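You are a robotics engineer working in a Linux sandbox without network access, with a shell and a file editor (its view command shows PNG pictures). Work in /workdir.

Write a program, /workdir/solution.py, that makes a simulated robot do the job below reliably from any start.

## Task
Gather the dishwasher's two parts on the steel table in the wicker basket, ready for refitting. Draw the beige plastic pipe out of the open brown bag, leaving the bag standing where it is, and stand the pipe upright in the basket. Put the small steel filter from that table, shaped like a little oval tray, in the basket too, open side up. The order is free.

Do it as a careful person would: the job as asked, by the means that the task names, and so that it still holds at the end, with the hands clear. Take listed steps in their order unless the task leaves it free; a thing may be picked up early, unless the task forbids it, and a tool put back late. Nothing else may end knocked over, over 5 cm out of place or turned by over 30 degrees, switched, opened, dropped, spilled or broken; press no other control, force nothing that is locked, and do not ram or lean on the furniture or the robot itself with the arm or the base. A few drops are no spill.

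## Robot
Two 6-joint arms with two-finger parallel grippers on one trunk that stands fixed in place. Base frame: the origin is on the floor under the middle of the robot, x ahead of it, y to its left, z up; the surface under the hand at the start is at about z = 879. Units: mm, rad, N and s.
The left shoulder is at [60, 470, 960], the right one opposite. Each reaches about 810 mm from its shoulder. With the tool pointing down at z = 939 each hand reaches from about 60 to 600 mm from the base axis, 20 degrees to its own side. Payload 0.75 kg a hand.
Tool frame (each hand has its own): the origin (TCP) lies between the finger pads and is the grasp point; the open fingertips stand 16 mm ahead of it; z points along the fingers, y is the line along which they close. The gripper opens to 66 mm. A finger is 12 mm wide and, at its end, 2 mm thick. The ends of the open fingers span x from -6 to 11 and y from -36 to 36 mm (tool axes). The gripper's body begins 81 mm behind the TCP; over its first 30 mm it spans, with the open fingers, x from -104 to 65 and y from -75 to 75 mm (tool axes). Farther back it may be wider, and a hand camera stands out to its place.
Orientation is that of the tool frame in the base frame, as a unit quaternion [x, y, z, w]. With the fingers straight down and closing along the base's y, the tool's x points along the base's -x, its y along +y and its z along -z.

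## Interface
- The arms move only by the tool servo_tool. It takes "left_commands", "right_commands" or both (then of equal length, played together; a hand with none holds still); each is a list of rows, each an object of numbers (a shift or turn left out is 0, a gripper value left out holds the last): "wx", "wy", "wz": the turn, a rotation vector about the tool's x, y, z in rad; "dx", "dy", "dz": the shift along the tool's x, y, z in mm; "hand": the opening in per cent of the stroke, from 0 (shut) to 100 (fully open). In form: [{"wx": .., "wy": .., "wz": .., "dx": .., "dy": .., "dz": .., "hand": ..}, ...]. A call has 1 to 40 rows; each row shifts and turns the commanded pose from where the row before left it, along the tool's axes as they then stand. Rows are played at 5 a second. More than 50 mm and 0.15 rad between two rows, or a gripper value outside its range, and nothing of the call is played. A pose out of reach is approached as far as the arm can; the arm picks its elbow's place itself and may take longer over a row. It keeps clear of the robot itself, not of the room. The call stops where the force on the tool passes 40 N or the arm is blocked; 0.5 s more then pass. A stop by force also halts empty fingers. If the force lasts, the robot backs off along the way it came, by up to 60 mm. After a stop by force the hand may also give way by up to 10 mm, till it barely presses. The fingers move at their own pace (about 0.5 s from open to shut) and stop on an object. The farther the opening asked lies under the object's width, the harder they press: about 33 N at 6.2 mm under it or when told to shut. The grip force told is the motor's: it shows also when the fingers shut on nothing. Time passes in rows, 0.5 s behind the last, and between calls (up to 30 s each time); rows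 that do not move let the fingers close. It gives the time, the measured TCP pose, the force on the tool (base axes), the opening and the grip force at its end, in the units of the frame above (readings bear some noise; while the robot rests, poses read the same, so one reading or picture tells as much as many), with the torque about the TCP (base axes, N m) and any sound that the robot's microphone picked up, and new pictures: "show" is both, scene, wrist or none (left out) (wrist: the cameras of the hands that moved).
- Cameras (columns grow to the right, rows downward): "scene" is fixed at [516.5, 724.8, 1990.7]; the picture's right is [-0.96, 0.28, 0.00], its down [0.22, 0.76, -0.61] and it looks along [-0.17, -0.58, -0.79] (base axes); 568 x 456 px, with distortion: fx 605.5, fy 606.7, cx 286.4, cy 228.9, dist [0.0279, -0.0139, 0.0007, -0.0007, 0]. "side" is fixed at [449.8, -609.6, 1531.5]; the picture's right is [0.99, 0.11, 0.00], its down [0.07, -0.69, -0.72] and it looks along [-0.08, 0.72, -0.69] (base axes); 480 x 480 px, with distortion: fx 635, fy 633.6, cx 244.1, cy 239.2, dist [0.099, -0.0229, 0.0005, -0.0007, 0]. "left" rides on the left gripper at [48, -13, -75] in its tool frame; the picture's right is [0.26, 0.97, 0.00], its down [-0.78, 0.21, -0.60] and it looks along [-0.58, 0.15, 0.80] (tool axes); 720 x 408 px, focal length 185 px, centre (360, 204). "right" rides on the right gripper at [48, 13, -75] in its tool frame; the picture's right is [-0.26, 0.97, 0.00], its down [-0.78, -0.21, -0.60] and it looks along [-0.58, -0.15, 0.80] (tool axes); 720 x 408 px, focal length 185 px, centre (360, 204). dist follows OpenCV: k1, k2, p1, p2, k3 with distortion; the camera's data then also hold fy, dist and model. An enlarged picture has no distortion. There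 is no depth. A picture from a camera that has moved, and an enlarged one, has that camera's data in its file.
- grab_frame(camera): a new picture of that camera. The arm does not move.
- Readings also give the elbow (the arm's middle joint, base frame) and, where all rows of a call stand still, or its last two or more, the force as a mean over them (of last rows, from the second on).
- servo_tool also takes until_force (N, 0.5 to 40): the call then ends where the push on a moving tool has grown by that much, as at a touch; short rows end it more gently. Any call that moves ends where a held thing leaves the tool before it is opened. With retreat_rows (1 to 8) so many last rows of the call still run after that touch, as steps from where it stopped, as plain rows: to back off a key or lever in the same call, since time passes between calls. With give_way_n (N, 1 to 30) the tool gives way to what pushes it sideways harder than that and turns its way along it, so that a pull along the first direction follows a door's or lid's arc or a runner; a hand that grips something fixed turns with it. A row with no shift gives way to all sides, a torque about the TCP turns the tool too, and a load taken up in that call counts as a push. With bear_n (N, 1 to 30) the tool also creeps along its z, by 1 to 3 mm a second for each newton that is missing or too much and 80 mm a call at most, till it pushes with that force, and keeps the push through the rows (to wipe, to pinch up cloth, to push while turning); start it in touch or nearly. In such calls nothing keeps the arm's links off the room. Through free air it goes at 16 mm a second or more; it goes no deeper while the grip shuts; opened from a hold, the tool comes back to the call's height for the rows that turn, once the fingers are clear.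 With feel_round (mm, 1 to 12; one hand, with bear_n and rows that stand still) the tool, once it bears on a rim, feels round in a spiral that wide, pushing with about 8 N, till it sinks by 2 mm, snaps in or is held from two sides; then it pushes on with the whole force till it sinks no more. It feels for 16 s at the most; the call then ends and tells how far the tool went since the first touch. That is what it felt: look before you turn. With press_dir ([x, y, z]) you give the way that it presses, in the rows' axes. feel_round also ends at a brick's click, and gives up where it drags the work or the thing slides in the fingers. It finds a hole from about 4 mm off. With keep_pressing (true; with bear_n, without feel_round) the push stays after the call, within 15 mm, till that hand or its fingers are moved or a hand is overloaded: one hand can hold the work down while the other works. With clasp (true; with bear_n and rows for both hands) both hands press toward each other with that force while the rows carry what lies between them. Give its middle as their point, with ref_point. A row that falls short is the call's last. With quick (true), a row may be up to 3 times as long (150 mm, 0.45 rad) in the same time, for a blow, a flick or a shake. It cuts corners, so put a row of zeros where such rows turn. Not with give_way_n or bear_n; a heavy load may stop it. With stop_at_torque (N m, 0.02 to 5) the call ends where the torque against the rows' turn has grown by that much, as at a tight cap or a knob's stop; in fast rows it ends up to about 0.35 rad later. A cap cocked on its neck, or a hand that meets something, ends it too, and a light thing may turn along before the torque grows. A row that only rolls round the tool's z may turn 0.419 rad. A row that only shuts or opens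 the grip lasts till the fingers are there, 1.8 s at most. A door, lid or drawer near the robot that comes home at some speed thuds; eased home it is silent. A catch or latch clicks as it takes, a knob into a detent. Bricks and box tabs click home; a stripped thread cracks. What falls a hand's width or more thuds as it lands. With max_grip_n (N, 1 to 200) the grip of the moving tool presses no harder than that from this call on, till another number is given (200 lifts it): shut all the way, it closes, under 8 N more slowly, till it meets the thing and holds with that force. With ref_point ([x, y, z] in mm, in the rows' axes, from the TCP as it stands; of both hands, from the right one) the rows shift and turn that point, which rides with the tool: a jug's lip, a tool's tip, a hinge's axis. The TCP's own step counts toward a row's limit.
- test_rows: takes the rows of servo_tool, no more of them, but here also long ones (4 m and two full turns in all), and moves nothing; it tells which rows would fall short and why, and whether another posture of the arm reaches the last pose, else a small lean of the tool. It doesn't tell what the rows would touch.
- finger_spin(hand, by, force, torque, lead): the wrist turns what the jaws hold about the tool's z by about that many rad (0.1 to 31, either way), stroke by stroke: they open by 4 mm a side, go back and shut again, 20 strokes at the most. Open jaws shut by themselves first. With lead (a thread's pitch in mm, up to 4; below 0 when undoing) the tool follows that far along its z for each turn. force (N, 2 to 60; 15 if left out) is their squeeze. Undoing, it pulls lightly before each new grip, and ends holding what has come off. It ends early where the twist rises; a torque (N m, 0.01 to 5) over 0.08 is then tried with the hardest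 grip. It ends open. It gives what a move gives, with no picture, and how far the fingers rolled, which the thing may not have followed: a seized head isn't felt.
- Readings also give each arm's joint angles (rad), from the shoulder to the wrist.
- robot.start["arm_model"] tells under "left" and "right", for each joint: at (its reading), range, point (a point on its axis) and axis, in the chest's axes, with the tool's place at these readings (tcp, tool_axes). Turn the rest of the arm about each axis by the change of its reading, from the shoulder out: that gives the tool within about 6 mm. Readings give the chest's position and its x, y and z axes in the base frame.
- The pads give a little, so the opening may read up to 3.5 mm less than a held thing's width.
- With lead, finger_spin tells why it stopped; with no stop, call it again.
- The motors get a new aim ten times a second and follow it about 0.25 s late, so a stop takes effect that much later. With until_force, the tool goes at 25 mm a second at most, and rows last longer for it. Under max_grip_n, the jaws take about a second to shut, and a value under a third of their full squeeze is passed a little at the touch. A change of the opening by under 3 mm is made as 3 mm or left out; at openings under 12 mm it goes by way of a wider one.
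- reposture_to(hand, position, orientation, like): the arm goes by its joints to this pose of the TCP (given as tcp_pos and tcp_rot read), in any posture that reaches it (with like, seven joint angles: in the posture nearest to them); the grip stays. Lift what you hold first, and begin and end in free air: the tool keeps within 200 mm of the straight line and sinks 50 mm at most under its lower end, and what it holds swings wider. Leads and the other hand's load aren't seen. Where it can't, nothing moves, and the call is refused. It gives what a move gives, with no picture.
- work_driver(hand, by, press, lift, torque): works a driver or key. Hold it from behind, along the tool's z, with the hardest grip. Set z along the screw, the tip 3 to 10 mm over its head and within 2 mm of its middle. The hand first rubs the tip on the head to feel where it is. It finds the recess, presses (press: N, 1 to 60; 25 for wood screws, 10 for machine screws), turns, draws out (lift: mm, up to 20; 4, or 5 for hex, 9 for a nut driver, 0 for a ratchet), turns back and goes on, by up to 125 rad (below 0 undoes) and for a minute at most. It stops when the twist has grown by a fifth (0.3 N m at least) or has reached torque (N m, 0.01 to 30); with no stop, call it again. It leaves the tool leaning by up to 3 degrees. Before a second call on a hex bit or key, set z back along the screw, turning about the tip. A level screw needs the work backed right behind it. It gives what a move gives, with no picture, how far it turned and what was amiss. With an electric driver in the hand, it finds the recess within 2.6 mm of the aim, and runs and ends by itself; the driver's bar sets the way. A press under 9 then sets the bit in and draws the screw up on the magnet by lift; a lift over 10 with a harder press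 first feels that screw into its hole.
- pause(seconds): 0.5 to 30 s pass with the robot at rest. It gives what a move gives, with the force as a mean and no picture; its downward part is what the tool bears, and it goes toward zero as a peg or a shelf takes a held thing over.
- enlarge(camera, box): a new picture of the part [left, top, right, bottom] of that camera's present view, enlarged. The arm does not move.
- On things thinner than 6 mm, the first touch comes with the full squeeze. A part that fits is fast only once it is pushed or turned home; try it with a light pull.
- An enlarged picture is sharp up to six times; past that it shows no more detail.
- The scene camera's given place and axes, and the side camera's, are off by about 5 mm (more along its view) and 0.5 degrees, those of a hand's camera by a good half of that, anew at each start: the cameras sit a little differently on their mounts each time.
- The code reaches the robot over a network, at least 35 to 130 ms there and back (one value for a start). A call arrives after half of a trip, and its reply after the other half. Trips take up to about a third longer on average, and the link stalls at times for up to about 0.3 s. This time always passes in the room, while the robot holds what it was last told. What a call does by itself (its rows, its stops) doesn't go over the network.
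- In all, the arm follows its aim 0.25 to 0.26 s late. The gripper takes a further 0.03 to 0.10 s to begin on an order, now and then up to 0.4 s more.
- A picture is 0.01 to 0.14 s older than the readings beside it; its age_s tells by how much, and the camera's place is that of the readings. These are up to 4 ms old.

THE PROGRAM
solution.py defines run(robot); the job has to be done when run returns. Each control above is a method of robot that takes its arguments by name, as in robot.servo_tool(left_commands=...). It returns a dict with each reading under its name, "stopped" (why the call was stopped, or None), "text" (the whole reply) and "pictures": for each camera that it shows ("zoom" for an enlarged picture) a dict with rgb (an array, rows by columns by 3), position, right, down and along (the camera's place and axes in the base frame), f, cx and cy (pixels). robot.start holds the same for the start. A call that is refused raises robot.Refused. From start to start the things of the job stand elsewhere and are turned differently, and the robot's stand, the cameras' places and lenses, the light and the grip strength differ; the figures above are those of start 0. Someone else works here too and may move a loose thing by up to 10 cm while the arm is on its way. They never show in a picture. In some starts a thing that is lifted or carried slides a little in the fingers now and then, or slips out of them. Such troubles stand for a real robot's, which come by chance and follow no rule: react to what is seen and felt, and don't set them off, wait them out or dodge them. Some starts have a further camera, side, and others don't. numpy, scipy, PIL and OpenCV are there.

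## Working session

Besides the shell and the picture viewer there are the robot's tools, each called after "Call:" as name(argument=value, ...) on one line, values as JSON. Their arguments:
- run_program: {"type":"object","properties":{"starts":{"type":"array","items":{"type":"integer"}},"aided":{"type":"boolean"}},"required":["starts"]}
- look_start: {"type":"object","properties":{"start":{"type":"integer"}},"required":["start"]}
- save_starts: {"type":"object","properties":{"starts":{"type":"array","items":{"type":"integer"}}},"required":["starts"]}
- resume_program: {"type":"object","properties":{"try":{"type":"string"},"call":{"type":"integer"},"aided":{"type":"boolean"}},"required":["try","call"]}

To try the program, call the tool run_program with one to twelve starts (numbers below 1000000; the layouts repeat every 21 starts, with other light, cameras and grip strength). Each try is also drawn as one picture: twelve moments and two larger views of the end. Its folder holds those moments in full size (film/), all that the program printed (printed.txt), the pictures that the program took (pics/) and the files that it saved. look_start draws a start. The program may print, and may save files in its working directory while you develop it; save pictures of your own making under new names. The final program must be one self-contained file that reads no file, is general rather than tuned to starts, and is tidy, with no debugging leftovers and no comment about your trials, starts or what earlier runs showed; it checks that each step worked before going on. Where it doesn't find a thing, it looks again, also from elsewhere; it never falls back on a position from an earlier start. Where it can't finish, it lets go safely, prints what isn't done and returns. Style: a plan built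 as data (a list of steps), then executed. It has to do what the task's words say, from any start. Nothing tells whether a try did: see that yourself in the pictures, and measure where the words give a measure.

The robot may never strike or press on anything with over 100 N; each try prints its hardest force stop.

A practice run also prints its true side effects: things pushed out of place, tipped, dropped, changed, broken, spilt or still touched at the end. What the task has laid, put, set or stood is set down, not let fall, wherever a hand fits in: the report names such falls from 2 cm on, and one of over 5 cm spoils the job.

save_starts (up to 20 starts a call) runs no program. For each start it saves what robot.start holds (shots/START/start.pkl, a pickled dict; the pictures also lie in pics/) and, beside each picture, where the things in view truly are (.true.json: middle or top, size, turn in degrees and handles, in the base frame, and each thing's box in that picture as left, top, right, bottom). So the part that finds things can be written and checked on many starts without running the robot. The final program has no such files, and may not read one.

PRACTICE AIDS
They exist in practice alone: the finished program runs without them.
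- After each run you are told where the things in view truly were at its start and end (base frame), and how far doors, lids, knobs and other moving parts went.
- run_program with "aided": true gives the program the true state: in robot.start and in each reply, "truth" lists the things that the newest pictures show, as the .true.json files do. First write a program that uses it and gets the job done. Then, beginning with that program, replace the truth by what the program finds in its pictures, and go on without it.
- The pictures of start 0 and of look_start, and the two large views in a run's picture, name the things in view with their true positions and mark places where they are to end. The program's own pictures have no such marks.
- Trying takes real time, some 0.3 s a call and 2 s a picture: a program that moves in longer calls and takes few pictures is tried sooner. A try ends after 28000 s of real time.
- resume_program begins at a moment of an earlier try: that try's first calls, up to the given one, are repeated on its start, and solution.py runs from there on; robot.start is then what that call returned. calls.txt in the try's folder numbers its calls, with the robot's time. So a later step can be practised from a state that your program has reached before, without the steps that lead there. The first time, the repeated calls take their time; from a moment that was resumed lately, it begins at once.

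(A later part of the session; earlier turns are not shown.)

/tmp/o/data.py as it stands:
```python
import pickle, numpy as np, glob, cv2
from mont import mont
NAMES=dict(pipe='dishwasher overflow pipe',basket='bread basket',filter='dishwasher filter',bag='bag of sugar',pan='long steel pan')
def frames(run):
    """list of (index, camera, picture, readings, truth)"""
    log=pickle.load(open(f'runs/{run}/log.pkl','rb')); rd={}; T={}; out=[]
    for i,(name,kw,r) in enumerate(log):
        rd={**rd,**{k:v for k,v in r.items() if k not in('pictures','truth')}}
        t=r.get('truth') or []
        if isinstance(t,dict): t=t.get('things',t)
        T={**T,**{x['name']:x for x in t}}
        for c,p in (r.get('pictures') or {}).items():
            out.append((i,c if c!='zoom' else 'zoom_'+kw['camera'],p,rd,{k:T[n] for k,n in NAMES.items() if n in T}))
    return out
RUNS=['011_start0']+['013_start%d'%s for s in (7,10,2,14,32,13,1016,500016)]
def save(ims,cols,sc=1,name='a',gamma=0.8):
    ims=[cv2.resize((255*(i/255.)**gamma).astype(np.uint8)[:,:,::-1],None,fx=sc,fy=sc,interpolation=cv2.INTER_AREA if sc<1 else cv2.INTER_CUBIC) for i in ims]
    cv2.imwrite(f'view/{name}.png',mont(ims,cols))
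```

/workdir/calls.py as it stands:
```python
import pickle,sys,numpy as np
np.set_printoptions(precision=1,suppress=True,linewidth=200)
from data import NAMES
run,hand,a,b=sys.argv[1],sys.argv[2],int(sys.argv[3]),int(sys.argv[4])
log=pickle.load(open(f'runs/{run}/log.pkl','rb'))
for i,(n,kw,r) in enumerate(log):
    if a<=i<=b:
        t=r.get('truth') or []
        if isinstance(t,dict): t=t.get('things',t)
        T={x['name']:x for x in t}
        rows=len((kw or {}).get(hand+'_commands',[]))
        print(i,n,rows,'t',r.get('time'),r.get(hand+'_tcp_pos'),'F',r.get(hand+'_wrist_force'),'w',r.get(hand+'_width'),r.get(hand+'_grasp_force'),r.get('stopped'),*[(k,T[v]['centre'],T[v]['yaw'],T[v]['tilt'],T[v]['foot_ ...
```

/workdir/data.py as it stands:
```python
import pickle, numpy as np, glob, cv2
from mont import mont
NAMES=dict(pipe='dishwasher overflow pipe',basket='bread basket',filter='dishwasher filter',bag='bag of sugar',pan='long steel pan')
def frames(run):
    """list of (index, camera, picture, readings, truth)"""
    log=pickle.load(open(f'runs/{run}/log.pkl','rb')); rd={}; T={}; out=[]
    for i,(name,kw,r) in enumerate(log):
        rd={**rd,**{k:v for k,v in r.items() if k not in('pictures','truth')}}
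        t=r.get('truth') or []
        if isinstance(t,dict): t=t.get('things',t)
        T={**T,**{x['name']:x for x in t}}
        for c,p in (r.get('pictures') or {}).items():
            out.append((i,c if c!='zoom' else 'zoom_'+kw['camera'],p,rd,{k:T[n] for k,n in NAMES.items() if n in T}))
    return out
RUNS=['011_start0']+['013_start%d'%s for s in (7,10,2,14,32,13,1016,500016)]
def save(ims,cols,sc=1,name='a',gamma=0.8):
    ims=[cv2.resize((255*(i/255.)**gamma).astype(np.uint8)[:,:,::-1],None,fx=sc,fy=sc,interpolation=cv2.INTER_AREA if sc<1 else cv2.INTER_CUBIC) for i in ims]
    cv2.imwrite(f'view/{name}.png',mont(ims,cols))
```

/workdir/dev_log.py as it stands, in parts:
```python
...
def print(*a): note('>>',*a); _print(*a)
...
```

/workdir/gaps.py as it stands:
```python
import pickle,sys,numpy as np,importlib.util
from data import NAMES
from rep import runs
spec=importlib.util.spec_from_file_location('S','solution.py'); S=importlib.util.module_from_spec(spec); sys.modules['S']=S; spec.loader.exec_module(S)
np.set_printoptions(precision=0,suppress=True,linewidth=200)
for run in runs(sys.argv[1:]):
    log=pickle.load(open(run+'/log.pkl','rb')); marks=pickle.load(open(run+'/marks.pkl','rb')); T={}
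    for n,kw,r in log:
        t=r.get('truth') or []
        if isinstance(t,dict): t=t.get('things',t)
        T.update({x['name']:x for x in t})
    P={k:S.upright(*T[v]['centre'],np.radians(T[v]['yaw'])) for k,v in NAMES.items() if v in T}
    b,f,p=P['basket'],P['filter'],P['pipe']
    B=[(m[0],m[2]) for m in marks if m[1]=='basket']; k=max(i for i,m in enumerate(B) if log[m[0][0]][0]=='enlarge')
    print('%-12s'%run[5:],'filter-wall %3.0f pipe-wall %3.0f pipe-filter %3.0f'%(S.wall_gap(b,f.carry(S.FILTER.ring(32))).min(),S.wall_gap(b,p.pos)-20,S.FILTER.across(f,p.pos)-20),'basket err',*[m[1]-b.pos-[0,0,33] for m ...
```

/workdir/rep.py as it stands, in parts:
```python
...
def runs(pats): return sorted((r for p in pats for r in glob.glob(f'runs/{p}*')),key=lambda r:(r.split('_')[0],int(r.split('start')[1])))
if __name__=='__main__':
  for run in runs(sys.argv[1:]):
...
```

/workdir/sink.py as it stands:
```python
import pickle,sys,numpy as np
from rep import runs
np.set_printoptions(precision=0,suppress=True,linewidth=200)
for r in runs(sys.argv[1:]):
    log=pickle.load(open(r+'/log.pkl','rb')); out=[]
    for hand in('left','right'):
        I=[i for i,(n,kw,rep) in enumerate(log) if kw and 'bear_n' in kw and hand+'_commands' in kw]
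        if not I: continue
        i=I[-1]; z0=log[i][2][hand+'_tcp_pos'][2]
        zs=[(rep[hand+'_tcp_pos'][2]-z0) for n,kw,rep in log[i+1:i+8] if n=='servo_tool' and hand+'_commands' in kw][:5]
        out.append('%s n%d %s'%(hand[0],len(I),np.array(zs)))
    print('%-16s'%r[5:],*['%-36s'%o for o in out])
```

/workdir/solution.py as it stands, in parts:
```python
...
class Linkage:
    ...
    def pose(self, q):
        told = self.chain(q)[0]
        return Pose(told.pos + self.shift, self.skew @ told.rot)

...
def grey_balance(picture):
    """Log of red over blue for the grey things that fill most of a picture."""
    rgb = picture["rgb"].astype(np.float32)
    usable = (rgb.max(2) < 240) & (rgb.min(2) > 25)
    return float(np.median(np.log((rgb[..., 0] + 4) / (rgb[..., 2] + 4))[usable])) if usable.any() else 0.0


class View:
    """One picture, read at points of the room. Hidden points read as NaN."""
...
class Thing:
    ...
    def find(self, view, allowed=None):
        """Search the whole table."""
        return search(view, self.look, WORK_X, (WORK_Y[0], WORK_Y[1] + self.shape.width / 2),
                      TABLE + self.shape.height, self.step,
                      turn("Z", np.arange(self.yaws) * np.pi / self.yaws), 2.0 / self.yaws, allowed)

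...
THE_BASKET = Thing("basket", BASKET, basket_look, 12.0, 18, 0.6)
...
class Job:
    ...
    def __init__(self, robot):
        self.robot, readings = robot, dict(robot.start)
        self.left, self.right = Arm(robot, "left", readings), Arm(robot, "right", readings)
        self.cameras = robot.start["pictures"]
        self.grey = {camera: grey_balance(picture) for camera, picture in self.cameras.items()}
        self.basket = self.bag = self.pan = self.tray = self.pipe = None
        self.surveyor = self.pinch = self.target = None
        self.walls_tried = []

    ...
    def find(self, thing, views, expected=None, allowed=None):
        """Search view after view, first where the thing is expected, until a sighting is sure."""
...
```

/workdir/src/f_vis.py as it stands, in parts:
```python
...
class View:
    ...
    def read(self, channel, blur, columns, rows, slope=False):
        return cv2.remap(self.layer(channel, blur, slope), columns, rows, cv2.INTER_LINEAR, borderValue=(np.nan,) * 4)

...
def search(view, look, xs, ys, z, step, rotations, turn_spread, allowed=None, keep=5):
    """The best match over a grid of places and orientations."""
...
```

Call:
run_program(starts=[2102,2110,52,44,56], aided=true)

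```text
start 2102: the program ran to its end; ended at 170 s after 94 calls; force stops 0; side effects: none; picture: runs/022_start2102/film.png
truly, at the start (base frame, mm): dishwasher overflow pipe middle [656.0, -100.0, 968.0], turned 180.0 degrees; bread basket middle [599.0, 80.0, 911.0], turned -158.0 degrees; dishwasher filter middle [674.0, 256.0, 895.0], turned -15.0 degrees; wash rack middle [625.0, -564.0, 921.0], turned -90.0 degrees; hood washer power switch middle [311.0, -414.0, 728.0], turned to -0.0 degrees (shut 0.0, open 50.0); hood washer spray arm middle [625.0, -564.0, 808.0], turned to 0.0 degrees (shut 0.0, open 360.0); hood washer overflow pipe middle [391.0, -314.0, 720.0], turned -180.0 degrees; long steel pan middle [550.0, 418.0, 929.0], turned -180.0 degrees
truly, at the end (base frame, mm): dishwasher overflow pipe middle [555.0, 27.0, 969.0], turned -172.0 degrees; bread basket middle [599.0, 80.0, 911.0], turned -158.0 degrees; dishwasher filter middle [618.0, 84.0, 899.0], turned -29.0 degrees; fork middle [500.0, 688.0, 884.0], turned 180.0 degrees; soup spoon middle [500.0, 638.0, 884.0], turned -180.0 degrees; fork middle [500.0, 588.0, 884.0], turned 180.0 degrees; wash rack middle [625.0, -564.0, 921.0], turned -90.0 degrees; soup spoon middle [500.0, 538.0, 884.0], turned -180.0 degrees; hood washer spray arm middle [625.0, -564.0, 808.0], turned to 0.0 degrees (shut 0.0, open 360.0); hood washer power switch middle [311.0, -414.0, 728.0], turned to -0.0 degrees (shut 0.0, open 50.0); hood washer start button middle [321.0, -804.0, 740.0], slid to -0.0 (shut 0.0, open 5.0); long steel pan middle [550.0, 418.0, 929.0], turned -180.0 degrees
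truly, parts that move: hood washer power switch turns from 0 (shut) to 50 (open) degrees: -0 at the start, -0 to -0 on the way, -0 at the end; hood washer spray arm turns from 0 (shut) to 360 (open) degrees: 0 at the start, 0 to 0 on the way, 0 at the end; spoon drawer slides from 0 (shut) to 384 (open) mm: 0 at the start, 0 to 0 on the way, 0 at the end; hood washer start button slides from 0 (shut) to 5 (open) mm: -0 at the start, -0 to -0 on the way, -0 at the end; ramekin drawer slides from 0 (shut) to 384 (open) mm: 0 at the start, 0 to 0 on the way, 0 at the end
reach for the filter: the filter is not where it was
Done: the filter lies in the basket, open side up
Done: the pipe stands upright in the basket

start 2110: the program ran to its end; ended at 212 s after 113 calls; force stops 0; side effects: none; picture: runs/022_start2110/film.png
truly, at the start (base frame, mm): dishwasher overflow pipe middle [620.0, -100.0, 968.0], turned 180.0 degrees; bread basket middle [680.0, 88.0, 911.0], turned -140.0 degrees; dishwasher filter middle [461.0, 225.0, 895.0], turned 156.0 degrees; wash rack middle [575.0, -564.0, 921.0], turned -90.0 degrees; hood washer spray arm middle [575.0, -564.0, 808.0], turned to 0.0 degrees (shut 0.0, open 360.0); spoon drawer middle [460.0, 48.0, 758.0], slid to 0.0 (shut 0.0, open 384.0); long steel pan middle [500.0, 418.0, 929.0], turned 180.0 degrees
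truly, at the end (base frame, mm): dishwasher overflow pipe middle [587.0, 70.0, 969.0], turned -176.0 degrees; bread basket middle [681.0, 87.0, 911.0], turned -140.0 degrees; dishwasher filter middle [665.0, 55.0, 899.0], turned 156.0 degrees; fork middle [450.0, 688.0, 884.0], turned 180.0 degrees; soup spoon middle [450.0, 638.0, 884.0], turned 180.0 degrees; fork middle [450.0, 588.0, 884.0], turned 180.0 degrees; wash rack middle [575.0, -564.0, 921.0], turned -90.0 degrees; soup spoon middle [450.0, 538.0, 884.0], turned 180.0 degrees; hood washer spray arm middle [575.0, -564.0, 808.0], turned to 0.0 degrees (shut 0.0, open 360.0); long steel pan middle [500.0, 418.0, 929.0], turned 180.0 degrees; hood washer power switch middle [261.0, -414.0, 728.0], turned to -0.0 degrees (shut 0.0, open 50.0); ramekin drawer middle [460.0, 488.0, 758.0], slid to 0.0 (shut 0.0, open 384.0)
truly, parts that move: hood washer spray arm turns from 0 (shut) to 360 (open) degrees: 0 at the start, 0 to 0 on the way, 0 at the end; spoon drawer slides from 0 (shut) to 384 (open) mm: 0 at the start, 0 to 0 on the way, 0 at the end; ramekin drawer slides from 0 (shut) to 384 (open) mm: 0 at the start, 0 to 0 on the way, 0 at the end; hood washer power switch turns from 0 (shut) to 50 (open) degrees: -0 at the start, -0 to -0 on the way, -0 at the end
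reach for the filter: the filter is not where it was
draw the pipe out of the bag: the load slipped out of the right hand
Done: the filter lies in the basket, open side up
Done: the pipe stands upright in the basket

start 52: the program ran to its end; ended at 183 s after 97 calls; force stops 0; side effects: none; picture: runs/022_start52/film.png
truly, at the start (base frame, mm): dishwasher overflow pipe middle [620.0, -100.0, 968.0], turned 180.0 degrees; bread basket middle [680.0, 88.0, 911.0], turned -140.0 degrees; dishwasher filter middle [461.0, 225.0, 895.0], turned 156.0 degrees; wash rack middle [575.0, -564.0, 921.0], turned -90.0 degrees; long steel pan middle [500.0, 418.0, 929.0], turned -180.0 degrees; hood washer spray arm middle [575.0, -564.0, 808.0], turned to 0.0 degrees (shut 0.0, open 360.0); spoon drawer middle [460.0, 48.0, 758.0], slid to 0.0 (shut 0.0, open 384.0); soup spoon middle [450.0, 538.0, 884.0], turned -180.0 degrees
truly, at the end (base frame, mm): dishwasher overflow pipe middle [588.0, 64.0, 969.0], turned -164.0 degrees; bread basket middle [680.0, 88.0, 911.0], turned -140.0 degrees; dishwasher filter middle [667.0, 82.0, 899.0], turned 41.0 degrees; soup spoon middle [450.0, 638.0, 884.0], turned -180.0 degrees; fork middle [450.0, 588.0, 884.0], turned 180.0 degrees; wash rack middle [575.0, -564.0, 921.0], turned -90.0 degrees; soup spoon middle [450.0, 538.0, 884.0], turned -180.0 degrees; hood washer spray arm middle [575.0, -564.0, 808.0], turned to 0.0 degrees (shut 0.0, open 360.0); long steel pan middle [500.0, 418.0, 929.0], turned -180.0 degrees; hood washer power switch middle [261.0, -414.0, 728.0], turned to -0.0 degrees (shut 0.0, open 50.0); ramekin drawer middle [460.0, 488.0, 758.0], slid to 0.0 (shut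 0.0, open 384.0)
truly, parts that move: hood washer spray arm turns from 0 (shut) to 360 (open) degrees: 0 at the start, 0 to 0 on the way, 0 at the end; spoon drawer slides from 0 (shut) to 384 (open) mm: 0 at the start, 0 to 0 on the way, 0 at the end; ramekin drawer slides from 0 (shut) to 384 (open) mm: 0 at the start, 0 to 0 on the way, 0 at the end; hood washer power switch turns from 0 (shut) to 50 (open) degrees: -0 at the start, -0 to -0 on the way, -0 at the end; hood washer start button slides from 0 (shut) to 5 (open) mm: -0 at the start, -0 to -0 on the way, -0 at the end
reach for the filter: the filter is not where it was
Done: the filter lies in the basket, open side up
Done: the pipe stands upright in the basket

start 44: the program ran to its end; ended at 139 s after 82 calls; force stops 0; side effects: none; picture: runs/022_start44/film.png
truly, at the start (base frame, mm): dishwasher overflow pipe middle [656.0, -100.0, 968.0], turned 180.0 degrees; bread basket middle [599.0, 80.0, 911.0], turned -158.0 degrees; dishwasher filter middle [674.0, 256.0, 895.0], turned -15.0 degrees; wash rack middle [625.0, -564.0, 921.0], turned -90.0 degrees; hood washer power switch middle [311.0, -414.0, 728.0], turned to -0.0 degrees (shut 0.0, open 50.0); hood washer spray arm middle [625.0, -564.0, 808.0], turned to 0.0 degrees (shut 0.0, open 360.0); hood washer overflow pipe middle [391.0, -314.0, 720.0], turned -180.0 degrees; long steel pan middle [550.0, 418.0, 929.0], turned -180.0 degrees
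truly, at the end (base frame, mm): dishwasher overflow pipe middle [552.0, 30.0, 969.0], turned -169.0 degrees; bread basket middle [599.0, 80.0, 911.0], turned -158.0 degrees; dishwasher filter middle [616.0, 86.0, 899.0], turned -26.0 degrees; fork middle [500.0, 588.0, 884.0], turned 180.0 degrees; wash rack middle [625.0, -564.0, 921.0], turned -90.0 degrees; soup spoon middle [500.0, 538.0, 884.0], turned -180.0 degrees; hood washer spray arm middle [625.0, -564.0, 808.0], turned to 0.0 degrees (shut 0.0, open 360.0); hood washer power switch middle [311.0, -414.0, 728.0], turned to -0.0 degrees (shut 0.0, open 50.0); hood washer start button middle [321.0, -804.0, 740.0], slid to -0.0 (shut 0.0, open 5.0); long steel pan middle [550.0, 418.0, 929.0], turned -180.0 degrees
truly, parts that move: hood washer power switch turns from 0 (shut) to 50 (open) degrees: -0 at the start, -0 to -0 on the way, -0 at the end; hood washer spray arm turns from 0 (shut) to 360 (open) degrees: 0 at the start, 0 to 0 on the way, 0 at the end; spoon drawer slides from 0 (shut) to 384 (open) mm: 0 at the start, 0 to 0 on the way, 0 at the end; hood washer start button slides from 0 (shut) to 5 (open) mm: -0 at the start, -0 to -0 on the way, -0 at the end; ramekin drawer slides from 0 (shut) to 384 (open) mm: 0 at the start, 0 to 0 on the way, 0 at the end
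Done: the filter lies in the basket, open side up
Done: the pipe stands upright in the basket

start 56: the program ran to its end; ended at 155 s after 86 calls; force stops 0; side effects: none; picture: runs/022_start56/film.png
truly, at the start (base frame, mm): dishwasher overflow pipe middle [565.0, -200.0, 968.0], turned 180.0 degrees; bread basket middle [565.0, -40.0, 911.0], turned 180.0 degrees; dishwasher filter middle [553.0, 151.0, 895.0], turned 141.0 degrees; wash rack middle [575.0, -664.0, 921.0], turned -90.0 degrees; long steel pan middle [500.0, 318.0, 929.0], turned 180.0 degrees; hood washer spray arm middle [575.0, -664.0, 808.0], turned to 0.0 degrees (shut 0.0, open 360.0); spoon drawer middle [460.0, -52.0, 758.0], slid to 0.0 (shut 0.0, open 384.0)
truly, at the end (base frame, mm): dishwasher overflow pipe middle [502.0, -69.0, 969.0], turned -141.0 degrees; bread basket middle [565.0, -40.0, 911.0], turned 180.0 degrees; dishwasher filter middle [577.0, -34.0, 899.0], turned 129.0 degrees; fork middle [450.0, 588.0, 884.0], turned 180.0 degrees; wash rack middle [575.0, -664.0, 921.0], turned -90.0 degrees; soup spoon middle [450.0, 538.0, 884.0], turned 180.0 degrees; fork middle [450.0, 488.0, 884.0], turned 180.0 degrees; hood washer spray arm middle [575.0, -664.0, 808.0], turned to 0.0 degrees (shut 0.0, open 360.0); soup spoon middle [450.0, 438.0, 884.0], turned 180.0 degrees; hood washer power switch middle [261.0, -514.0, 728.0], turned to -0.0 degrees (shut 0.0, open 50.0); hood washer overflow pipe middle [341.0, -414.0, 720.0], turned 180.0 degrees; bag of sugar middle [565.0, -200.0, 948.0], turned 180.0 degrees
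truly, parts that move: hood washer spray arm turns from 0 (shut) to 360 (open) degrees: 0 at the start, 0 to 0 on the way, 0 at the end; spoon drawer slides from 0 (shut) to 384 (open) mm: 0 at the start, 0 to 0 on the way, 0 at the end; hood washer power switch turns from 0 (shut) to 50 (open) degrees: -0 at the start, -0 to -0 on the way, -0 at the end; ramekin drawer slides from 0 (shut) to 384 (open) mm: 0 at the start, 0 to 0 on the way, 0 at the end
Done: the filter lies in the basket, open side up
Done: the pipe stands upright in the basket
```

```bash
cd /workdir && python3 rep.py 022 | cut -c1-240; python3 sink.py 022; python3 gaps.py 022 | cut -c1-62
```

```text
022_start44 t134 l w3.2 rel filter h+0 tilt2 w3.2; r w36.5 rel pipe h+0 tilt1 w35.6; moved {} tilt {'pipe': 2, 'filter': 13} stops 0 minmatch bas 0.58 fil 0.68 pip 0.68 bag 0.75 pan 0.74
022_start52 t180 l w3.2 rel filter h+0 tilt2 w2.9; r w36.2 rel pipe h+0 tilt1 w35.8; moved {} tilt {'pipe': 2, 'filter': 18} stops 0 minmatch bas 0.63 fil 0.05 pip 0.61 bag 0.77 pan 0.83
       >> reach for the filter: the filter is not where it was
022_start56 t152 l w2.7 rel filter h+0 tilt5 w2.4; r w35.7 rel pipe h+0 tilt0 w35.7; moved {} tilt {'pipe': 3, 'filter': 13} stops 0 minmatch bas 0.32 fil 0.75 pip 0.57 bag 0.81 pan 0.51
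022_start2102 t168 l w2.4 rel filter h+0 tilt3 w3.0; r w37.3 rel pipe h+0 tilt1 w37.0; moved {} tilt {'pipe': 2, 'filter': 24} stops 0 minmatch bas 0.11 fil 0.03 pip 0.65 bag 0.74 pan 0.60
       >> reach for the filter: the filter is not where it was
022_start2110 t209 l w2.9 rel filter h+18 tilt10 w2.2; r w36.7 rel pipe h-1 tilt1 w0.0; r w36.4 rel pipe h+0 tilt1 w36.4; moved {'basket': 1} tilt {'pipe': 2, 'filter': 14} stops 1 minmatch bas 0.41 fil 0.05 pip 0.56 bag 0.57 pan 0.79
       >> reach for the filter: the filter is not where it was
       >> draw the pipe out of the bag: the load slipped out of the right hand
022_start44      l n3 [  0.  92. 133.]                r n2 [ 0.  1. 27. 51.]              
022_start52      l n3 [  2.  88.  82. 130. 139.]      r n2 [ 2.  2. 20. 53.]              
022_start56      l n3 [  0.  83. 137.]                r n3 [-0.  0. 35. 54.]              
022_start2102    l n4 [  1.  91. 139.]                r n3 [ 1.  1. 32. 52.]              
022_start2110    l n2 [  1.  56. 109.]                r n3 [-0.  0. 10. 53.]              
022_start44  filter-wall  26 pipe-wall  24 pipe-filter  26 bas
022_start52  filter-wall  35 pipe-wall   2 pipe-filter  13 bas
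022_start56  filter-wall  20 pipe-wall  24 pipe-filter  27 bas
022_start2102 filter-wall  23 pipe-wall  20 pipe-filter  27 ba
022_start2110 filter-wall  11 pipe-wall   5 pipe-filter  12 ba
```

```bash
cd /workdir && for r in 52 2110; do echo "#### $r"; grep -v "^     \(near\|find\) \(pan\|bag\)" runs/022_start$r/notes.txt | tac | sed '/== pinch the filter/q' | tac | grep -v "^   truth" | cut -c1-190 | head -70; done; python3 - <<'EOF'
import pickle
log=pickle.load(open('/workdir/runs/022_start2110/log.pkl','rb'))
I=[i for i,(n,kw,rep) in enumerate(log) if kw and 'bear_n' in kw and 'left_commands' in kw]
import subprocess; print(subprocess.run(f'python3 calls.py 022_start2110 left {I[0]-2} {I[-1]+3} filter basket',shell=True,capture_output=True,text=True).stdout)
EOF
```

```text
#### 52
== pinch the filter and lift it #27 t49.7
   end left [ 598.  251. 1036.] w 2.6 shift [16. -7.  4.] skew [ 0.6 -2.5  0.3] load (array([-44.5,   0. ,  -9. ]), 'tilt 10.1')
== carry the filter over the basket #31 t59.5
     track basket #[33] match 0.69 share 0.36 trust 0.41 [703.  83. 944.] yaw 41 tilt 0.0 moved [ 6.7 -1.1  0. ]
     track basket #[34] match 0.72 share 0.51 trust 0.51 [695.  85. 944.] yaw 40 tilt 0.0 moved [-1.1  0.1  0. ]
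     track basket #[38] match 0.69 share 0.38 trust 0.43 [699.  80. 944.] yaw 40 tilt 0.0 moved [ 3.1 -4.4  0. ]
     track basket #[39] match 0.74 share 0.54 trust 0.54 [695.  85. 944.] yaw 41 tilt 0.0 moved [-1.1  0.1  0. ]
   end left [635.  65. 995.] w 2.6 shift [ 6. -1.  4.] skew [ 0.6 -2.5  0.3] load (array([-44.5,   0. ,  -9. ]), 'tilt 15.3')
== set the filter down #40 t72.8
     track basket #[49] match 0.63 share 0.53 trust 0.45 [700.  86. 950.] yaw 40 tilt 0.0 moved [4.2 1.5 5.6]
     near filter #[49] match 0.79 share 1.00 trust 0.79 [675.  83. 914.] yaw 39 tilt 0.0 moved [ 3.6 -8.  -5.8]
   end left [635.  60. 988.] w 19.8 shift [ 2. -3. -0.] skew [ 0.6 -2.5  0.3] load None
== withdraw #50 t94.3
   end left [ 294.  703. 1094.] w 19.8 shift [ 2. -3. -0.] skew [ 0.6 -2.5  0.3] load None
== look #54 t103.2
     find basket #[54] match 0.79 share 1.00 trust 0.79 [695.  85. 944.] yaw 40 tilt 0.0 
     near filter #[54] match 0.87 share 1.00 trust 0.87 [683.  77. 915.] yaw 41 tilt 0.0 moved [ 9.  -6.8  0. ]
     near basket #[54] match 0.79 share 1.00 trust 0.79 [695.  85. 944.] yaw 40 tilt 0.0 moved [0.2 0.1 0. ]
== look #55 t103.2
     find basket #[55] match 0.79 share 1.00 trust 0.79 [695.  85. 944.] yaw 40 tilt 0.0 
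     near basket #[55] match 0.79 share 1.00 trust 0.79 [695.  85. 944.] yaw 40 tilt 0.0 moved [ 0.1 -0.   0. ]
== face the pipe #56 t103.2
     near pipe #[60] match 0.89 share 1.00 trust 0.89 [ 632. -103. 1056.] yaw 12 tilt 0.0 moved [-4.1  4.3  2.4]
   end right [ 530. -128. 1106.] w 65.9 shift [ 0.  0. -2.] skew [3.8 2.1 1.5] load None
== look into the basket #61 t116.1
     near basket #[62] match 0.86 share 0.65 trust 0.69 [693.  86. 944.] yaw 41 tilt 0.0 moved [-2.2  1.8 -0.4]
     near pipe #[64] match 0.87 share 1.00 trust 0.87 [ 633. -105. 1055.] yaw -12 tilt 0.0 moved [-1.5 -0.2  0.7]
   end right [ 537. -122. 1091.] w 65.9 shift [ 2. -2. -3.] skew [3.8 2.1 1.4] load None
== reach for the pipe #65 t120.3
     track pipe #[66] match 0.87 share 1.00 trust 0.87 [ 634. -104. 1055.] yaw -0 tilt 0.0 moved [1.  0.6 0.7]
     track pipe #[68] match 0.86 share 1.00 trust 0.86 [ 635. -104. 1053.] yaw -0 tilt 0.0 moved [ 1.4  0.5 -0.8]
     track pipe #[72] match 0.82 share 1.00 trust 0.82 [ 635. -104. 1054.] yaw 1 tilt 0.0 moved [-0.4 -0.6  0.1]
   end right [ 634. -103. 1043.] w 65.9 shift [ 2. -2. -3.] skew [3.5 2.7 1. ] load None
== draw the pipe out of the bag #73 t132.3
   end right [ 635. -103. 1205.] w 36.2 shift [ 2. -2. -3.] skew [3.5 2.7 1. ] load (array([ -0.1,   0.5, -10.6]), 'tilt 0.4')
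== carry the pipe over the basket #76 t142.3
     held held #[76] match 0.69 share 1.00 [ 634. -102. 1214.] tilt 2.2 moved [-0.3  1.3 -1.4] true tilt 2
     held held #[79] match 0.65 share 1.00 [ 607.   65. 1139.] tilt 0.5 moved [ 0.5 -0.6  1.5] true tilt 1
     track basket #[79] match 0.76 share 0.16 trust 0.30 [695.  82. 944.] yaw 40 tilt 0.0 moved [-0.3 -2.7  0. ]
     track basket #[80] match 0.79 share 0.76 trust 0.69 [695.  86. 944.] yaw 40 tilt 0.0 moved [0.2 1.8 0. ]
   end right [ 605.   64. 1126.] w 36.2 shift [ 2. -2. -3.] skew [4.1 1.3 1.2] load (array([ -0.1,  -0.2, -10.7]), 'tilt 0.2')
== stand the pipe #82 t152.6
     held held #[86] match 0.56 share 1.00 [ 605.   59. 1052.] tilt 1.3 moved [-0.  -0.7 -0.5] true tilt 1
     track basket #[90] match 0.63 share 0.63 trust 0.50 [695.  86. 941.] yaw 41 tilt 0.0 moved [ 0.1  1.2 -2.8]
     near pipe #[90] match 0.76 share 1.00 trust 0.76 [ 605.   61. 1056.] yaw -16 tilt 0.0 moved [-0.4  2.8  3.6]
     track pipe #[90] match 0.61 share 1.00 trust 0.61 [ 604.   61. 1056.] yaw -16 tilt 0.4 moved [-0.3 -0.3  0.3]
   end right [ 554.   23. 1064.] w 65.9 shift [ 2. -3. -0.] skew [2.8 3.4 1.2] load None
== withdraw #91 t168.8
   end right [ 375. -568. 1094.] w 65.9 shift [ 2. -3. -0.] skew [2.8 3.4 1.2] load None
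== look #95 t180.2
     find basket #[95] match 0.75 share 1.00 trust 0.75 [695.  85. 944.] yaw 40 tilt 0.0 
     near pipe #[95] match 0.67 share 1.00 trust 0.67 [ 603.   60. 1056.] yaw 3 tilt 0.0 moved [-1.1 -2.2  0. ]
     near basket #[95] match 0.75 share 1.00 trust 0.75 [695.  85. 944.] yaw 40 tilt 0.0 moved [ 0.1 -0.3  0. ]
== last look #96 t180.2
     find basket #[96] match 0.75 share 1.00 trust 0.75 [695.  85. 944.] yaw 41 tilt 0.0 
     near filter #[96] match 0.68 share 1.00 trust 0.68 [683.  77. 915.] yaw 40 tilt 0.0 moved [0.6 0.6 0. ]
     near basket #[96] match 0.75 share 1.00 trust 0.75 [694.  85. 944.] yaw 40 tilt 0.0 moved [-0.2  0.2  0. ]
>> Done: the filter lies in the basket, open side up
== last look #97 t180.2
     find basket #[97] match 0.76 share 1.00 trust 0.76 [694.  85. 944.] yaw 40 tilt 0.0 
     near pipe #[97] match 0.67 share 1.00 trust 0.67 [ 603.   59. 1056.] yaw 1 tilt 0.0 moved [ 0.7 -1.   0. ]
     near basket #[97] match 0.76 share 1.00 trust 0.76 [695.  85. 944.] yaw 40 tilt 0.0 moved [0.3 0.  0. ]
>> Done: the pipe stands upright in the basket
== withdraw #98 t180.2
#### 2110
== pinch the filter and lift it #27 t49.9
   end left [ 512.  217. 1033.] w 2.2 shift [-22.   8.   3.] skew [ 0.1 -1.6 -0.6] load (array([ -0., -32.,  -9.]), 'tilt 0.4')
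== carry the filter over the basket #30 t57.9
     track basket #[31] match 0.52 share 0.31 trust 0.29 [678.  78. 944.] yaw 41 tilt 0.0 moved [ 0.6 -2.1  0. ]
     track basket #[32] match 0.84 share 0.43 trust 0.56 [676.  81. 944.] yaw 40 tilt 0.0 moved [-1.2  0.   0. ]
     track basket #[34] match 0.44 share 0.38 trust 0.27 [676.  85. 944.] yaw 40 tilt 0.0 moved [-1.5  4.8  0. ]
     track basket #[35] match 0.88 share 0.52 trust 0.63 [677.  80. 944.] yaw 41 tilt 0.0 moved [-0.3 -0.2  0. ]
   end left [655.  95. 990.] w 2.2 shift [-22.   8.   3.] skew [ 0.1 -1.6 -0.6] load (array([ -0., -32.,  -9.]), 'tilt 8.9')
== set the filter down #36 t63.9
     track basket #[42] match 0.46 share 0.66 trust 0.37 [675.  85. 937.] yaw 39 tilt 0.0 moved [-2.3  4.2 -7.2]
     near filter #[42] match 0.73 share 0.61 trust 0.57 [646.  67. 914.] yaw 155 tilt 0.0 moved [ 4.9 -0.2 -3.1]
   end left [655.  95. 992.] w 20.2 shift [-22.   8.   4.] skew [ 0.1 -1.6 -0.6] load None
== withdraw #43 t78.9
   end left [ 270.  714. 1095.] w 20.2 shift [-22.   8.   4.] skew [ 0.1 -1.6 -0.6] load None
== look #46 t86.5
     find basket #[46] match 0.85 share 1.00 trust 0.85 [677.  81. 944.] yaw 40 tilt 0.0 
     near filter #[46] match 0.90 share 1.00 trust 0.90 [662.  47. 915.] yaw 156 tilt 0.0 moved [ 16.1 -19.7   0. ]
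     near basket #[46] match 0.85 share 1.00 trust 0.85 [677.  81. 944.] yaw 40 tilt 0.0 moved [-0.1 -0.1  0. ]
== look #47 t86.5
     find basket #[47] match 0.85 share 1.00 trust 0.85 [677.  81. 944.] yaw 40 tilt 0.0 
     near basket #[47] match 0.85 share 1.00 trust 0.85 [677.  81. 944.] yaw 40 tilt 0.0 moved [-0.1  0.1  0. ]
== face the pipe #48 t86.5
     near pipe #[52] match 0.83 share 1.00 trust 0.83 [ 630. -101. 1052.] yaw 10 tilt 0.0 moved [12.2  9.3 -2. ]
   end right [ 517. -147. 1123.] w 65.9 shift [0. 0. 2.] skew [3.4 2.1 1.3] load None
== look into the basket #53 t99.2
     near basket #[54] match 0.87 share 0.65 trust 0.70 [689.  85. 942.] yaw 41 tilt 0.0 moved [12.   3.9 -1.9]
     near pipe #[56] match 0.81 share 1.00 trust 0.81 [ 618. -106. 1056.] yaw -12 tilt 0.0 moved [-0.3 -0.8  0.4]
   end right [ 510. -146. 1110.] w 65.9 shift [-12.  -4.   2.] skew [3.4 2.1 1.2] load None
== reach for the pipe #57 t103.4
     track pipe #[58] match 0.84 share 1.00 trust 0.84 [ 616. -105. 1056.] yaw 1 tilt 0.0 moved [-1.1  0.8  2.1]
     track pipe #[60] match 0.82 share 1.00 trust 0.82 [ 615. -106. 1054.] yaw 0 tilt 0.0 moved [-1.1 -1.1  0.4]
     track pipe #[62] match 0.87 share 1.00 trust 0.87 [ 616. -106. 1053.] yaw -0 tilt 0.0 moved [ 0.8  0.2 -0.6]
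   end right [ 616. -104. 1047.] w 65.9 shift [-12.  -4.  -0.] skew [3.3 1.7 1.7] load None
== draw the pipe out of the bag #63 t112.2
   STOP 64 servo_tool stopped in row 9 (right hand): the held thing left the tool; the commanded pose is now the measured 
>> draw the pipe out of the bag: the load slipped out of the right hand
   end right [ 615. -106. 1119.] w 0.0 shift [-12.  -4.  -0.] skew [3.3 1.7 1.7] load None
== withdraw #65 t118.3
   end right [ 360. -569. 1094.] w 65.9 shift [-12.  -4.  -0.] skew [3.3 1.7 1.7] load None
== look #70 t130.9
     find basket #[70] match 0.85 share 1.00 trust 0.85 [677.  81. 944.] yaw 40 tilt 0.0 
     near basket #[70] match 0.85 share 1.00 trust 0.85 [677.  81. 944.] yaw 40 tilt 0.0 moved [ 0.3 -0.2  0. ]
== face the pipe #71 t130.9
     near pipe #[75] match 0.84 share 1.00 trust 0.84 [ 616. -100. 1052.] yaw -0 tilt 0.0 moved [ 0.3  8.1 -2. ]
   end right [ 510. -129. 1126.] w 65.9 shift [-12.  -4.   2.] skew [3.9 0.9 1.7] load None
== look into the basket #76 t141.9
     near basket #[77] match 0.76 share 0.83 trust 0.69 [679.  81. 939.] yaw 40 tilt 0.0 moved [ 2.4 -0.1 -4.8]
     near pipe #[79] match 0.82 share 1.00 trust 0.82 [ 614. -100. 1059.] yaw 3 tilt 0.0 moved [0.3 0.1 0. ]
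   end right [ 515. -125. 1111.] w 65.9 shift [-14.  -4.   2.] skew [3.9 0.9 1.5] load None
== reach for the pipe #80 t145.8
     track pipe #[81] match 0.87 share 1.00 trust 0.87 [ 613.  -99. 1058.] yaw -0 tilt 0.0 moved [-0.8  1.6  3.6]
     track pipe #[83] match 0.87 share 1.00 trust 0.87 [ 615.  -98. 1053.] yaw -0 tilt 0.0 moved [ 1.6  0.4 -0.6]
     track pipe #[85] match 0.87 share 0.90 trust 0.83 [ 615.  -98. 1054.] yaw 1 tilt 0.0 moved [ 0.  -0.1 -0.5]
   end right [ 616. -100. 1045.] w 65.9 shift [-14.  -4.  -1.] skew [2.9 2.3 1.4] load None
== draw the pipe out of the bag #86 t155.1
   end right [ 615.  -98. 1206.] w 36.4 shift [-14.  -4.  -1.] skew [2.9 2.3 1.4] load (array([ 1. , -2. , -8.8]), 'tilt 0.2')
== carry the pipe over the basket #88 t163.0
     held held #[88] match 0.73 share 1.00 [ 613.  -97. 1213.] tilt 1.6 moved [-0.1 -0.6 -1. ] true tilt 1
     held held #[91] match 0.70 share 1.00 [ 585.   64. 1139.] tilt 0.3 moved [0.3 0.  1.1] true tilt 0
     track basket #[91] match 0.41 share 0.07 trust 0.16 [677.  78. 944.] yaw 40 tilt 0.0 moved [ 0.3 -2.7  0. ]
     track basket #[92] match 0.84 share 0.79 trust 0.75 [677.  82. 944.] yaw 40 tilt 0.0 moved [-0.   0.6  0. ]
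   end right [ 586.   64. 1129.] w 36.4 shift [-14.  -4.  -1.] skew [3.4 1.3 2.6] load (array([ 0.2, -1.5, -8.8]), 'tilt 0.2')
== stand the pipe #95 t175.2
     held held #[102] match 0.56 share 1.00 [ 582.   61. 1053.] tilt 1.2 moved [-0.7 -0.2 -0.6] true tilt 1
     track basket #[106] match 0.65 share 0.63 trust 0.51 [674.  82. 943.] yaw 41 tilt 0.0 moved [-2.6  0.5 -0.8]
     near pipe #[106] match 0.67 share 1.00 trust 0.67 [ 586.   65. 1054.] yaw -25 tilt 0.0 moved [3.4 4.1 1. ]
     track pipe #[106] match 0.56 share 1.00 trust 0.56 [ 586.   66. 1054.] yaw -25 tilt 1.7 moved [0.2 0.7 0.1]
   end right [ 531.   28. 1055.] w 65.5 shift [-12.  -4.  -0.] skew [2.6 2.7 1.5] load None
== withdraw #107 t198.0
   end right [ 362. -569. 1095.] w 65.5 shift [-12.  -4.  -0.] skew [2.6 2.7 1.5] load None
35 enlarge 0 t None None F None w None None None ('basket', [680.0, 88.0, 911.0], -140.0, 0, [879.0, 944.0]) ('filter', [663.0, 56.0, 977.0], 157.0, 11, [951.0, 1003.0])
36 servo_tool 9 t 67.0 [675.9, 87.8, 953.3] F [-17.6, 13.3, -7.5] w 2.2 23.1 None ('basket', [680.0, 88.0, 911.0], -140.0, 0, [879.0, 944.0]) ('filter', [662.0, 56.0, 946.0], 157.0, 9, [921.0, 970.0])
37 servo_tool 12 t 70.0 [676.9, 87.4, 932.9] F [25.0, -16.4, 6.6] w 2.2 23.2 None ('basket', [680.0, 88.0, 911.0], -140.0, 0, [879.0, 944.0]) ('filter', [662.0, 55.0, 925.0], 156.0, 10, [900.0, 950.0])
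38 servo_tool 12 t 73.1 [677.1, 87.2, 933.3] F [16.2, -11.6, 3.6] w 2.2 23.0 None ('basket', [680.0, 87.0, 911.0], -140.0, 0, [879.0, 944.0]) ('filter', [663.0, 55.0, 925.0], 156.0, 10, [900.0, 951.0])
39 reposture_to 0 t 73.9 [677.3, 87.2, 933.7] F [8.4, -6.3, 2.5] w 2.2 23.5 None ('basket', [680.0, 87.0, 911.0], -140.0, 0, [879.0, 944.0]) ('filter', [663.0, 55.0, 926.0], 156.0, 10, [901.0, 951.0])
40 servo_tool 4 t 76.4 [677.3, 87.0, 934.4] F [2.1, -2.6, 2.3] w 20.2 0.1 None ('basket', [680.0, 87.0, 911.0], -140.0, 0, [879.0, 944.0]) ('filter', [665.0, 55.0, 899.0], 156.0, 0, [883.0, 915.0])
41 servo_tool 9 t 78.9 [676.5, 88.0, 989.2] F [4.8, -2.2, 0.1] w 20.2 0.1 None ('basket', [680.0, 87.0, 911.0], -140.0, 0, [879.0, 944.0]) ('filter', [665.0, 55.0, 899.0], 156.0, 0, [883.0, 915.0])
```

```bash
cd /workdir && tac runs/021_start44/notes.txt | sed '/== set the filter down/q' | tac | grep -v "^   truth\|^   end" | cut -c1-170 | (head -22; echo ...; tail -22)
```

```text
== set the filter down #89 t181.6
     track basket #[94] match 0.80 share 0.44 trust 0.53 [585.  43. 946.] yaw 33 tilt 0.0 moved [-1.9 -2.4  1.5]
     near filter #[94] match 0.27 share 0.96 trust 0.26 [627.  45. 915.] yaw -168 tilt 0.0 moved [ 20.1 -23.3  -7. ]
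>> set the filter down: the filter is not seen lying in the basket
== withdraw #95 t194.3
== look #98 t201.6
     find basket #[98] match 0.65 share 1.00 trust 0.65 [587.  45. 944.] yaw 32 tilt 0.0 
     near filter #[98] match 0.33 share 1.00 trust 0.33 [631.  54. 922.] yaw -172 tilt 0.0 moved [ 23.  -14.2   0. ]
     find filter #[98] match 0.78 share 1.00 trust 0.78 [638.  47. 911.] yaw 164 tilt 0.0 
     near basket #[98] match 0.65 share 1.00 trust 0.65 [587.  46. 944.] yaw 32 tilt 0.0 moved [0.1 0.1 0. ]
== look #99 t201.6
     find basket #[99] match 0.64 share 1.00 trust 0.64 [587.  45. 944.] yaw 32 tilt 0.0 
     near bag #[99] match 0.74 share 1.00 trust 0.74 [ 688. -116. 1017.] yaw 2 tilt 0.0 moved [-0.3 -0.1  0. ]
     near basket #[99] match 0.65 share 1.00 trust 0.65 [587.  46. 944.] yaw 32 tilt 0.0 moved [0.1 0.3 0. ]
== face the pipe #100 t201.6
     near pipe #[104] match 0.78 share 1.00 trust 0.78 [ 651.  -95. 1051.] yaw -8 tilt 0.0 moved [-37.4  22.   -3.1]
== look into the basket #105 t215.0
     near basket #[106] match 0.78 share 0.90 trust 0.74 [556.  56. 941.] yaw 33 tilt 0.0 moved [-31.3  11.2  -2.6]
     near pipe #[108] match 0.82 share 1.00 trust 0.82 [ 683. -105. 1056.] yaw -7 tilt 0.0 moved [ 0.8  0.5 -0.9]
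== reach for the pipe #109 t218.8
     track pipe #[110] match 0.88 share 1.00 trust 0.88 [ 682. -105. 1055.] yaw 1 tilt 0.0 moved [-0.8  0.2  0.7]
     track pipe #[112] match 0.85 share 1.00 trust 0.85 [ 683. -105. 1054.] yaw -0 tilt 0.0 moved [ 1.2  0.1 -0.5]
...
```

```bash
cd /workdir && sed -n '/== last look/,$p' runs/021_start44/notes.txt | grep -v "^   truth\|^   end" | cut -c1-170; python3 - <<'EOF'
import re,glob,numpy as np
E=[];M=[]
for f in sorted(glob.glob('/workdir/runs/0[12]*/notes.txt')):
    N=open(f).read()
    m=re.search(r'== face the pipe.*\n\s+near pipe.*moved \[(.*)\]',N); b=re.search(r'== look over the filter.*\n\s+near basket.*moved \[(.*)\]',N)
    if m and b: M.append((f.split('/')[3],np.abs(np.array(m[1].split(),float))[:2].max(),np.abs(np.array(b[1].split(),float))[:2].max()))
print(len(M)); print(sorted(M,key=lambda x:-x[1])[:8]); print(sorted(M,key=lambda x:-x[2])[:8])
EOF
```

```text
== last look #142 t280.2
     find basket #[142] match 0.59 share 1.00 trust 0.59 [586.  45. 944.] yaw 32 tilt 0.0 
     find basket #[143] match 0.63 share 1.00 trust 0.63 [568.  45. 944.] yaw 33 tilt 0.0 
     near filter #[142] match 0.78 share 1.00 trust 0.78 [638.  47. 911.] yaw 164 tilt 0.0 moved [19.7 -0.8  0. ]
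     near basket #[142] match 0.60 share 1.00 trust 0.60 [587.  45. 944.] yaw 32 tilt 0.0 moved [19.2  0.6  0. ]
>> NOT DONE: the filter lies in the basket, open side up
== last look #144 t280.2
     find basket #[144] match 0.59 share 1.00 trust 0.59 [587.  46. 944.] yaw 32 tilt 0.0 
     find basket #[145] match 0.63 share 1.00 trust 0.63 [566.  44. 944.] yaw 33 tilt 0.0 
     near pipe #[144] match 0.67 share 1.00 trust 0.67 [ 533.   28. 1057.] yaw 1 tilt 0.0 moved [0.4 0.9 0. ]
     near basket #[144] match 0.60 share 1.00 trust 0.60 [587.  46. 944.] yaw 32 tilt 0.0 moved [20.8  1.9  0. ]
>> Done: the pipe stands upright in the basket
== withdraw #146 t280.2
31
[('021_start44', np.float64(37.4), np.float64(29.9)), ('022_start44', np.float64(36.7), np.float64(28.6)), ('020_start2109', np.float64(36.6), np.float64(15.6)), ('019_start9', np.float64(27.9), np.float64(8.9)), ('020_start2111', np.float64(24.9), np.float64(15.7)), ('019_start10', np.float64(22.4), np.float64(6.1)), ('020_start2104', np.float64(17.6), np.float64(23.3)), ('021_start49', np.float64(15.7), np.float64(14.7))]
[('021_start44', np.float64(37.4), np.float64(29.9)), ('022_start44', np.float64(36.7), np.float64(28.6)), ('020_start2104', np.float64(17.6), np.float64(23.3)), ('022_start52', np.float64(4.3), np.float64(21.9)), ('021_start52', np.float64(4.9), np.float64(21.3)), ('021_start56', np.float64(12.7), np.float64(16.8)), ('020_start2111', np.float64(24.9), np.float64(15.7)), ('020_start2109', np.float64(36.6), np.float64(15.6))]
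```

```bash
cd /workdir && cat > t_false.py <<'EOF'
import pickle,sys,numpy as np,importlib.util,multiprocessing as mp
from rep import runs
spec=importlib.util.spec_from_file_location('S','solution.py'); S=importlib.util.module_from_spec(spec); sys.modules['S']=S; spec.loader.exec_module(S)
def job(run):
    log=pickle.load(open(run+'/log.pkl','rb')); g=S.grey_balance(log[0][2]['pictures']['scene'])
    E=[r['pictures']['zoom'] for n,kw,r in log if n=='enlarge' and kw['camera']=='scene']; out=[]
    for p in (E[0],E[-1]):
        v=S.View(p,g); S._depth[0]=5; a=S.THE_BASKET.find(v); b=S.THE_BASKET.find(v,lambda s:np.linalg.norm((s-a.pose.pos)[:,:2],axis=1)>70)
        out.append('%.2f/%.2f(%3.0f)'%(a.trust,b.trust,np.linalg.norm(a.pose.pos-b.pose.pos)))
    return run[5:]+' '+' '.join(out)
if __name__=='__main__':
    with mp.Pool(2) as P: print('\n'.join(P.map(job,runs(['019','020','021']))))
EOF
OMP_NUM_THREADS=1 python3 t_false.py | paste - -
```

```text
019_start7 0.87/0.54( 42) 0.80/0.33( 62)	019_start9 0.90/0.52( 54) 0.88/0.50( 54)
019_start10 0.83/0.35( 68) 0.80/0.36( 60)	019_start18 0.88/0.42( 48) 0.83/0.43( 49)
020_start2100 0.87/0.44( 53) 0.81/0.46( 49)	020_start2101 0.84/0.38( 64) 0.82/0.42( 47)
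020_start2102 0.86/0.43( 43) 0.81/0.37( 61)	020_start2103 0.86/0.38( 62) 0.81/0.43( 48)
020_start2104 0.93/0.47( 48) 0.89/0.41( 66)	020_start2105 0.89/0.41( 72) 0.85/0.38( 70)
020_start2106 0.81/0.46( 64) 0.74/0.39( 67)	020_start2107 0.90/0.55( 32) 0.83/0.40( 60)
020_start2108 0.86/0.45( 49) 0.77/0.42( 48)	020_start2109 0.80/0.43( 48) 0.75/0.31( 68)
020_start2110 0.86/0.40( 67) 0.83/0.45( 43)	020_start2111 0.89/0.41( 73) 0.86/0.35( 67)
021_start2 0.79/0.42( 48) 0.73/0.28(191)	021_start23 0.86/0.41( 54) 0.79/0.36( 53)
021_start44 0.65/0.45( 52) 0.59/0.29(203)	021_start49 0.84/0.48( 48) 0.80/0.33( 86)
021_start52 0.80/0.48( 40) 0.73/0.30(117)	021_start56 0.81/0.52( 47) 0.74/0.51( 45)
021_start65 0.86/0.41( 57) 0.78/0.41( 64)	021_start86 0.88/0.42( 61) 0.79/0.45( 48)
021_start2102 0.86/0.43( 43) 0.80/0.41( 41)	021_start2110 0.86/0.40( 67) 0.82/0.45( 44)
```

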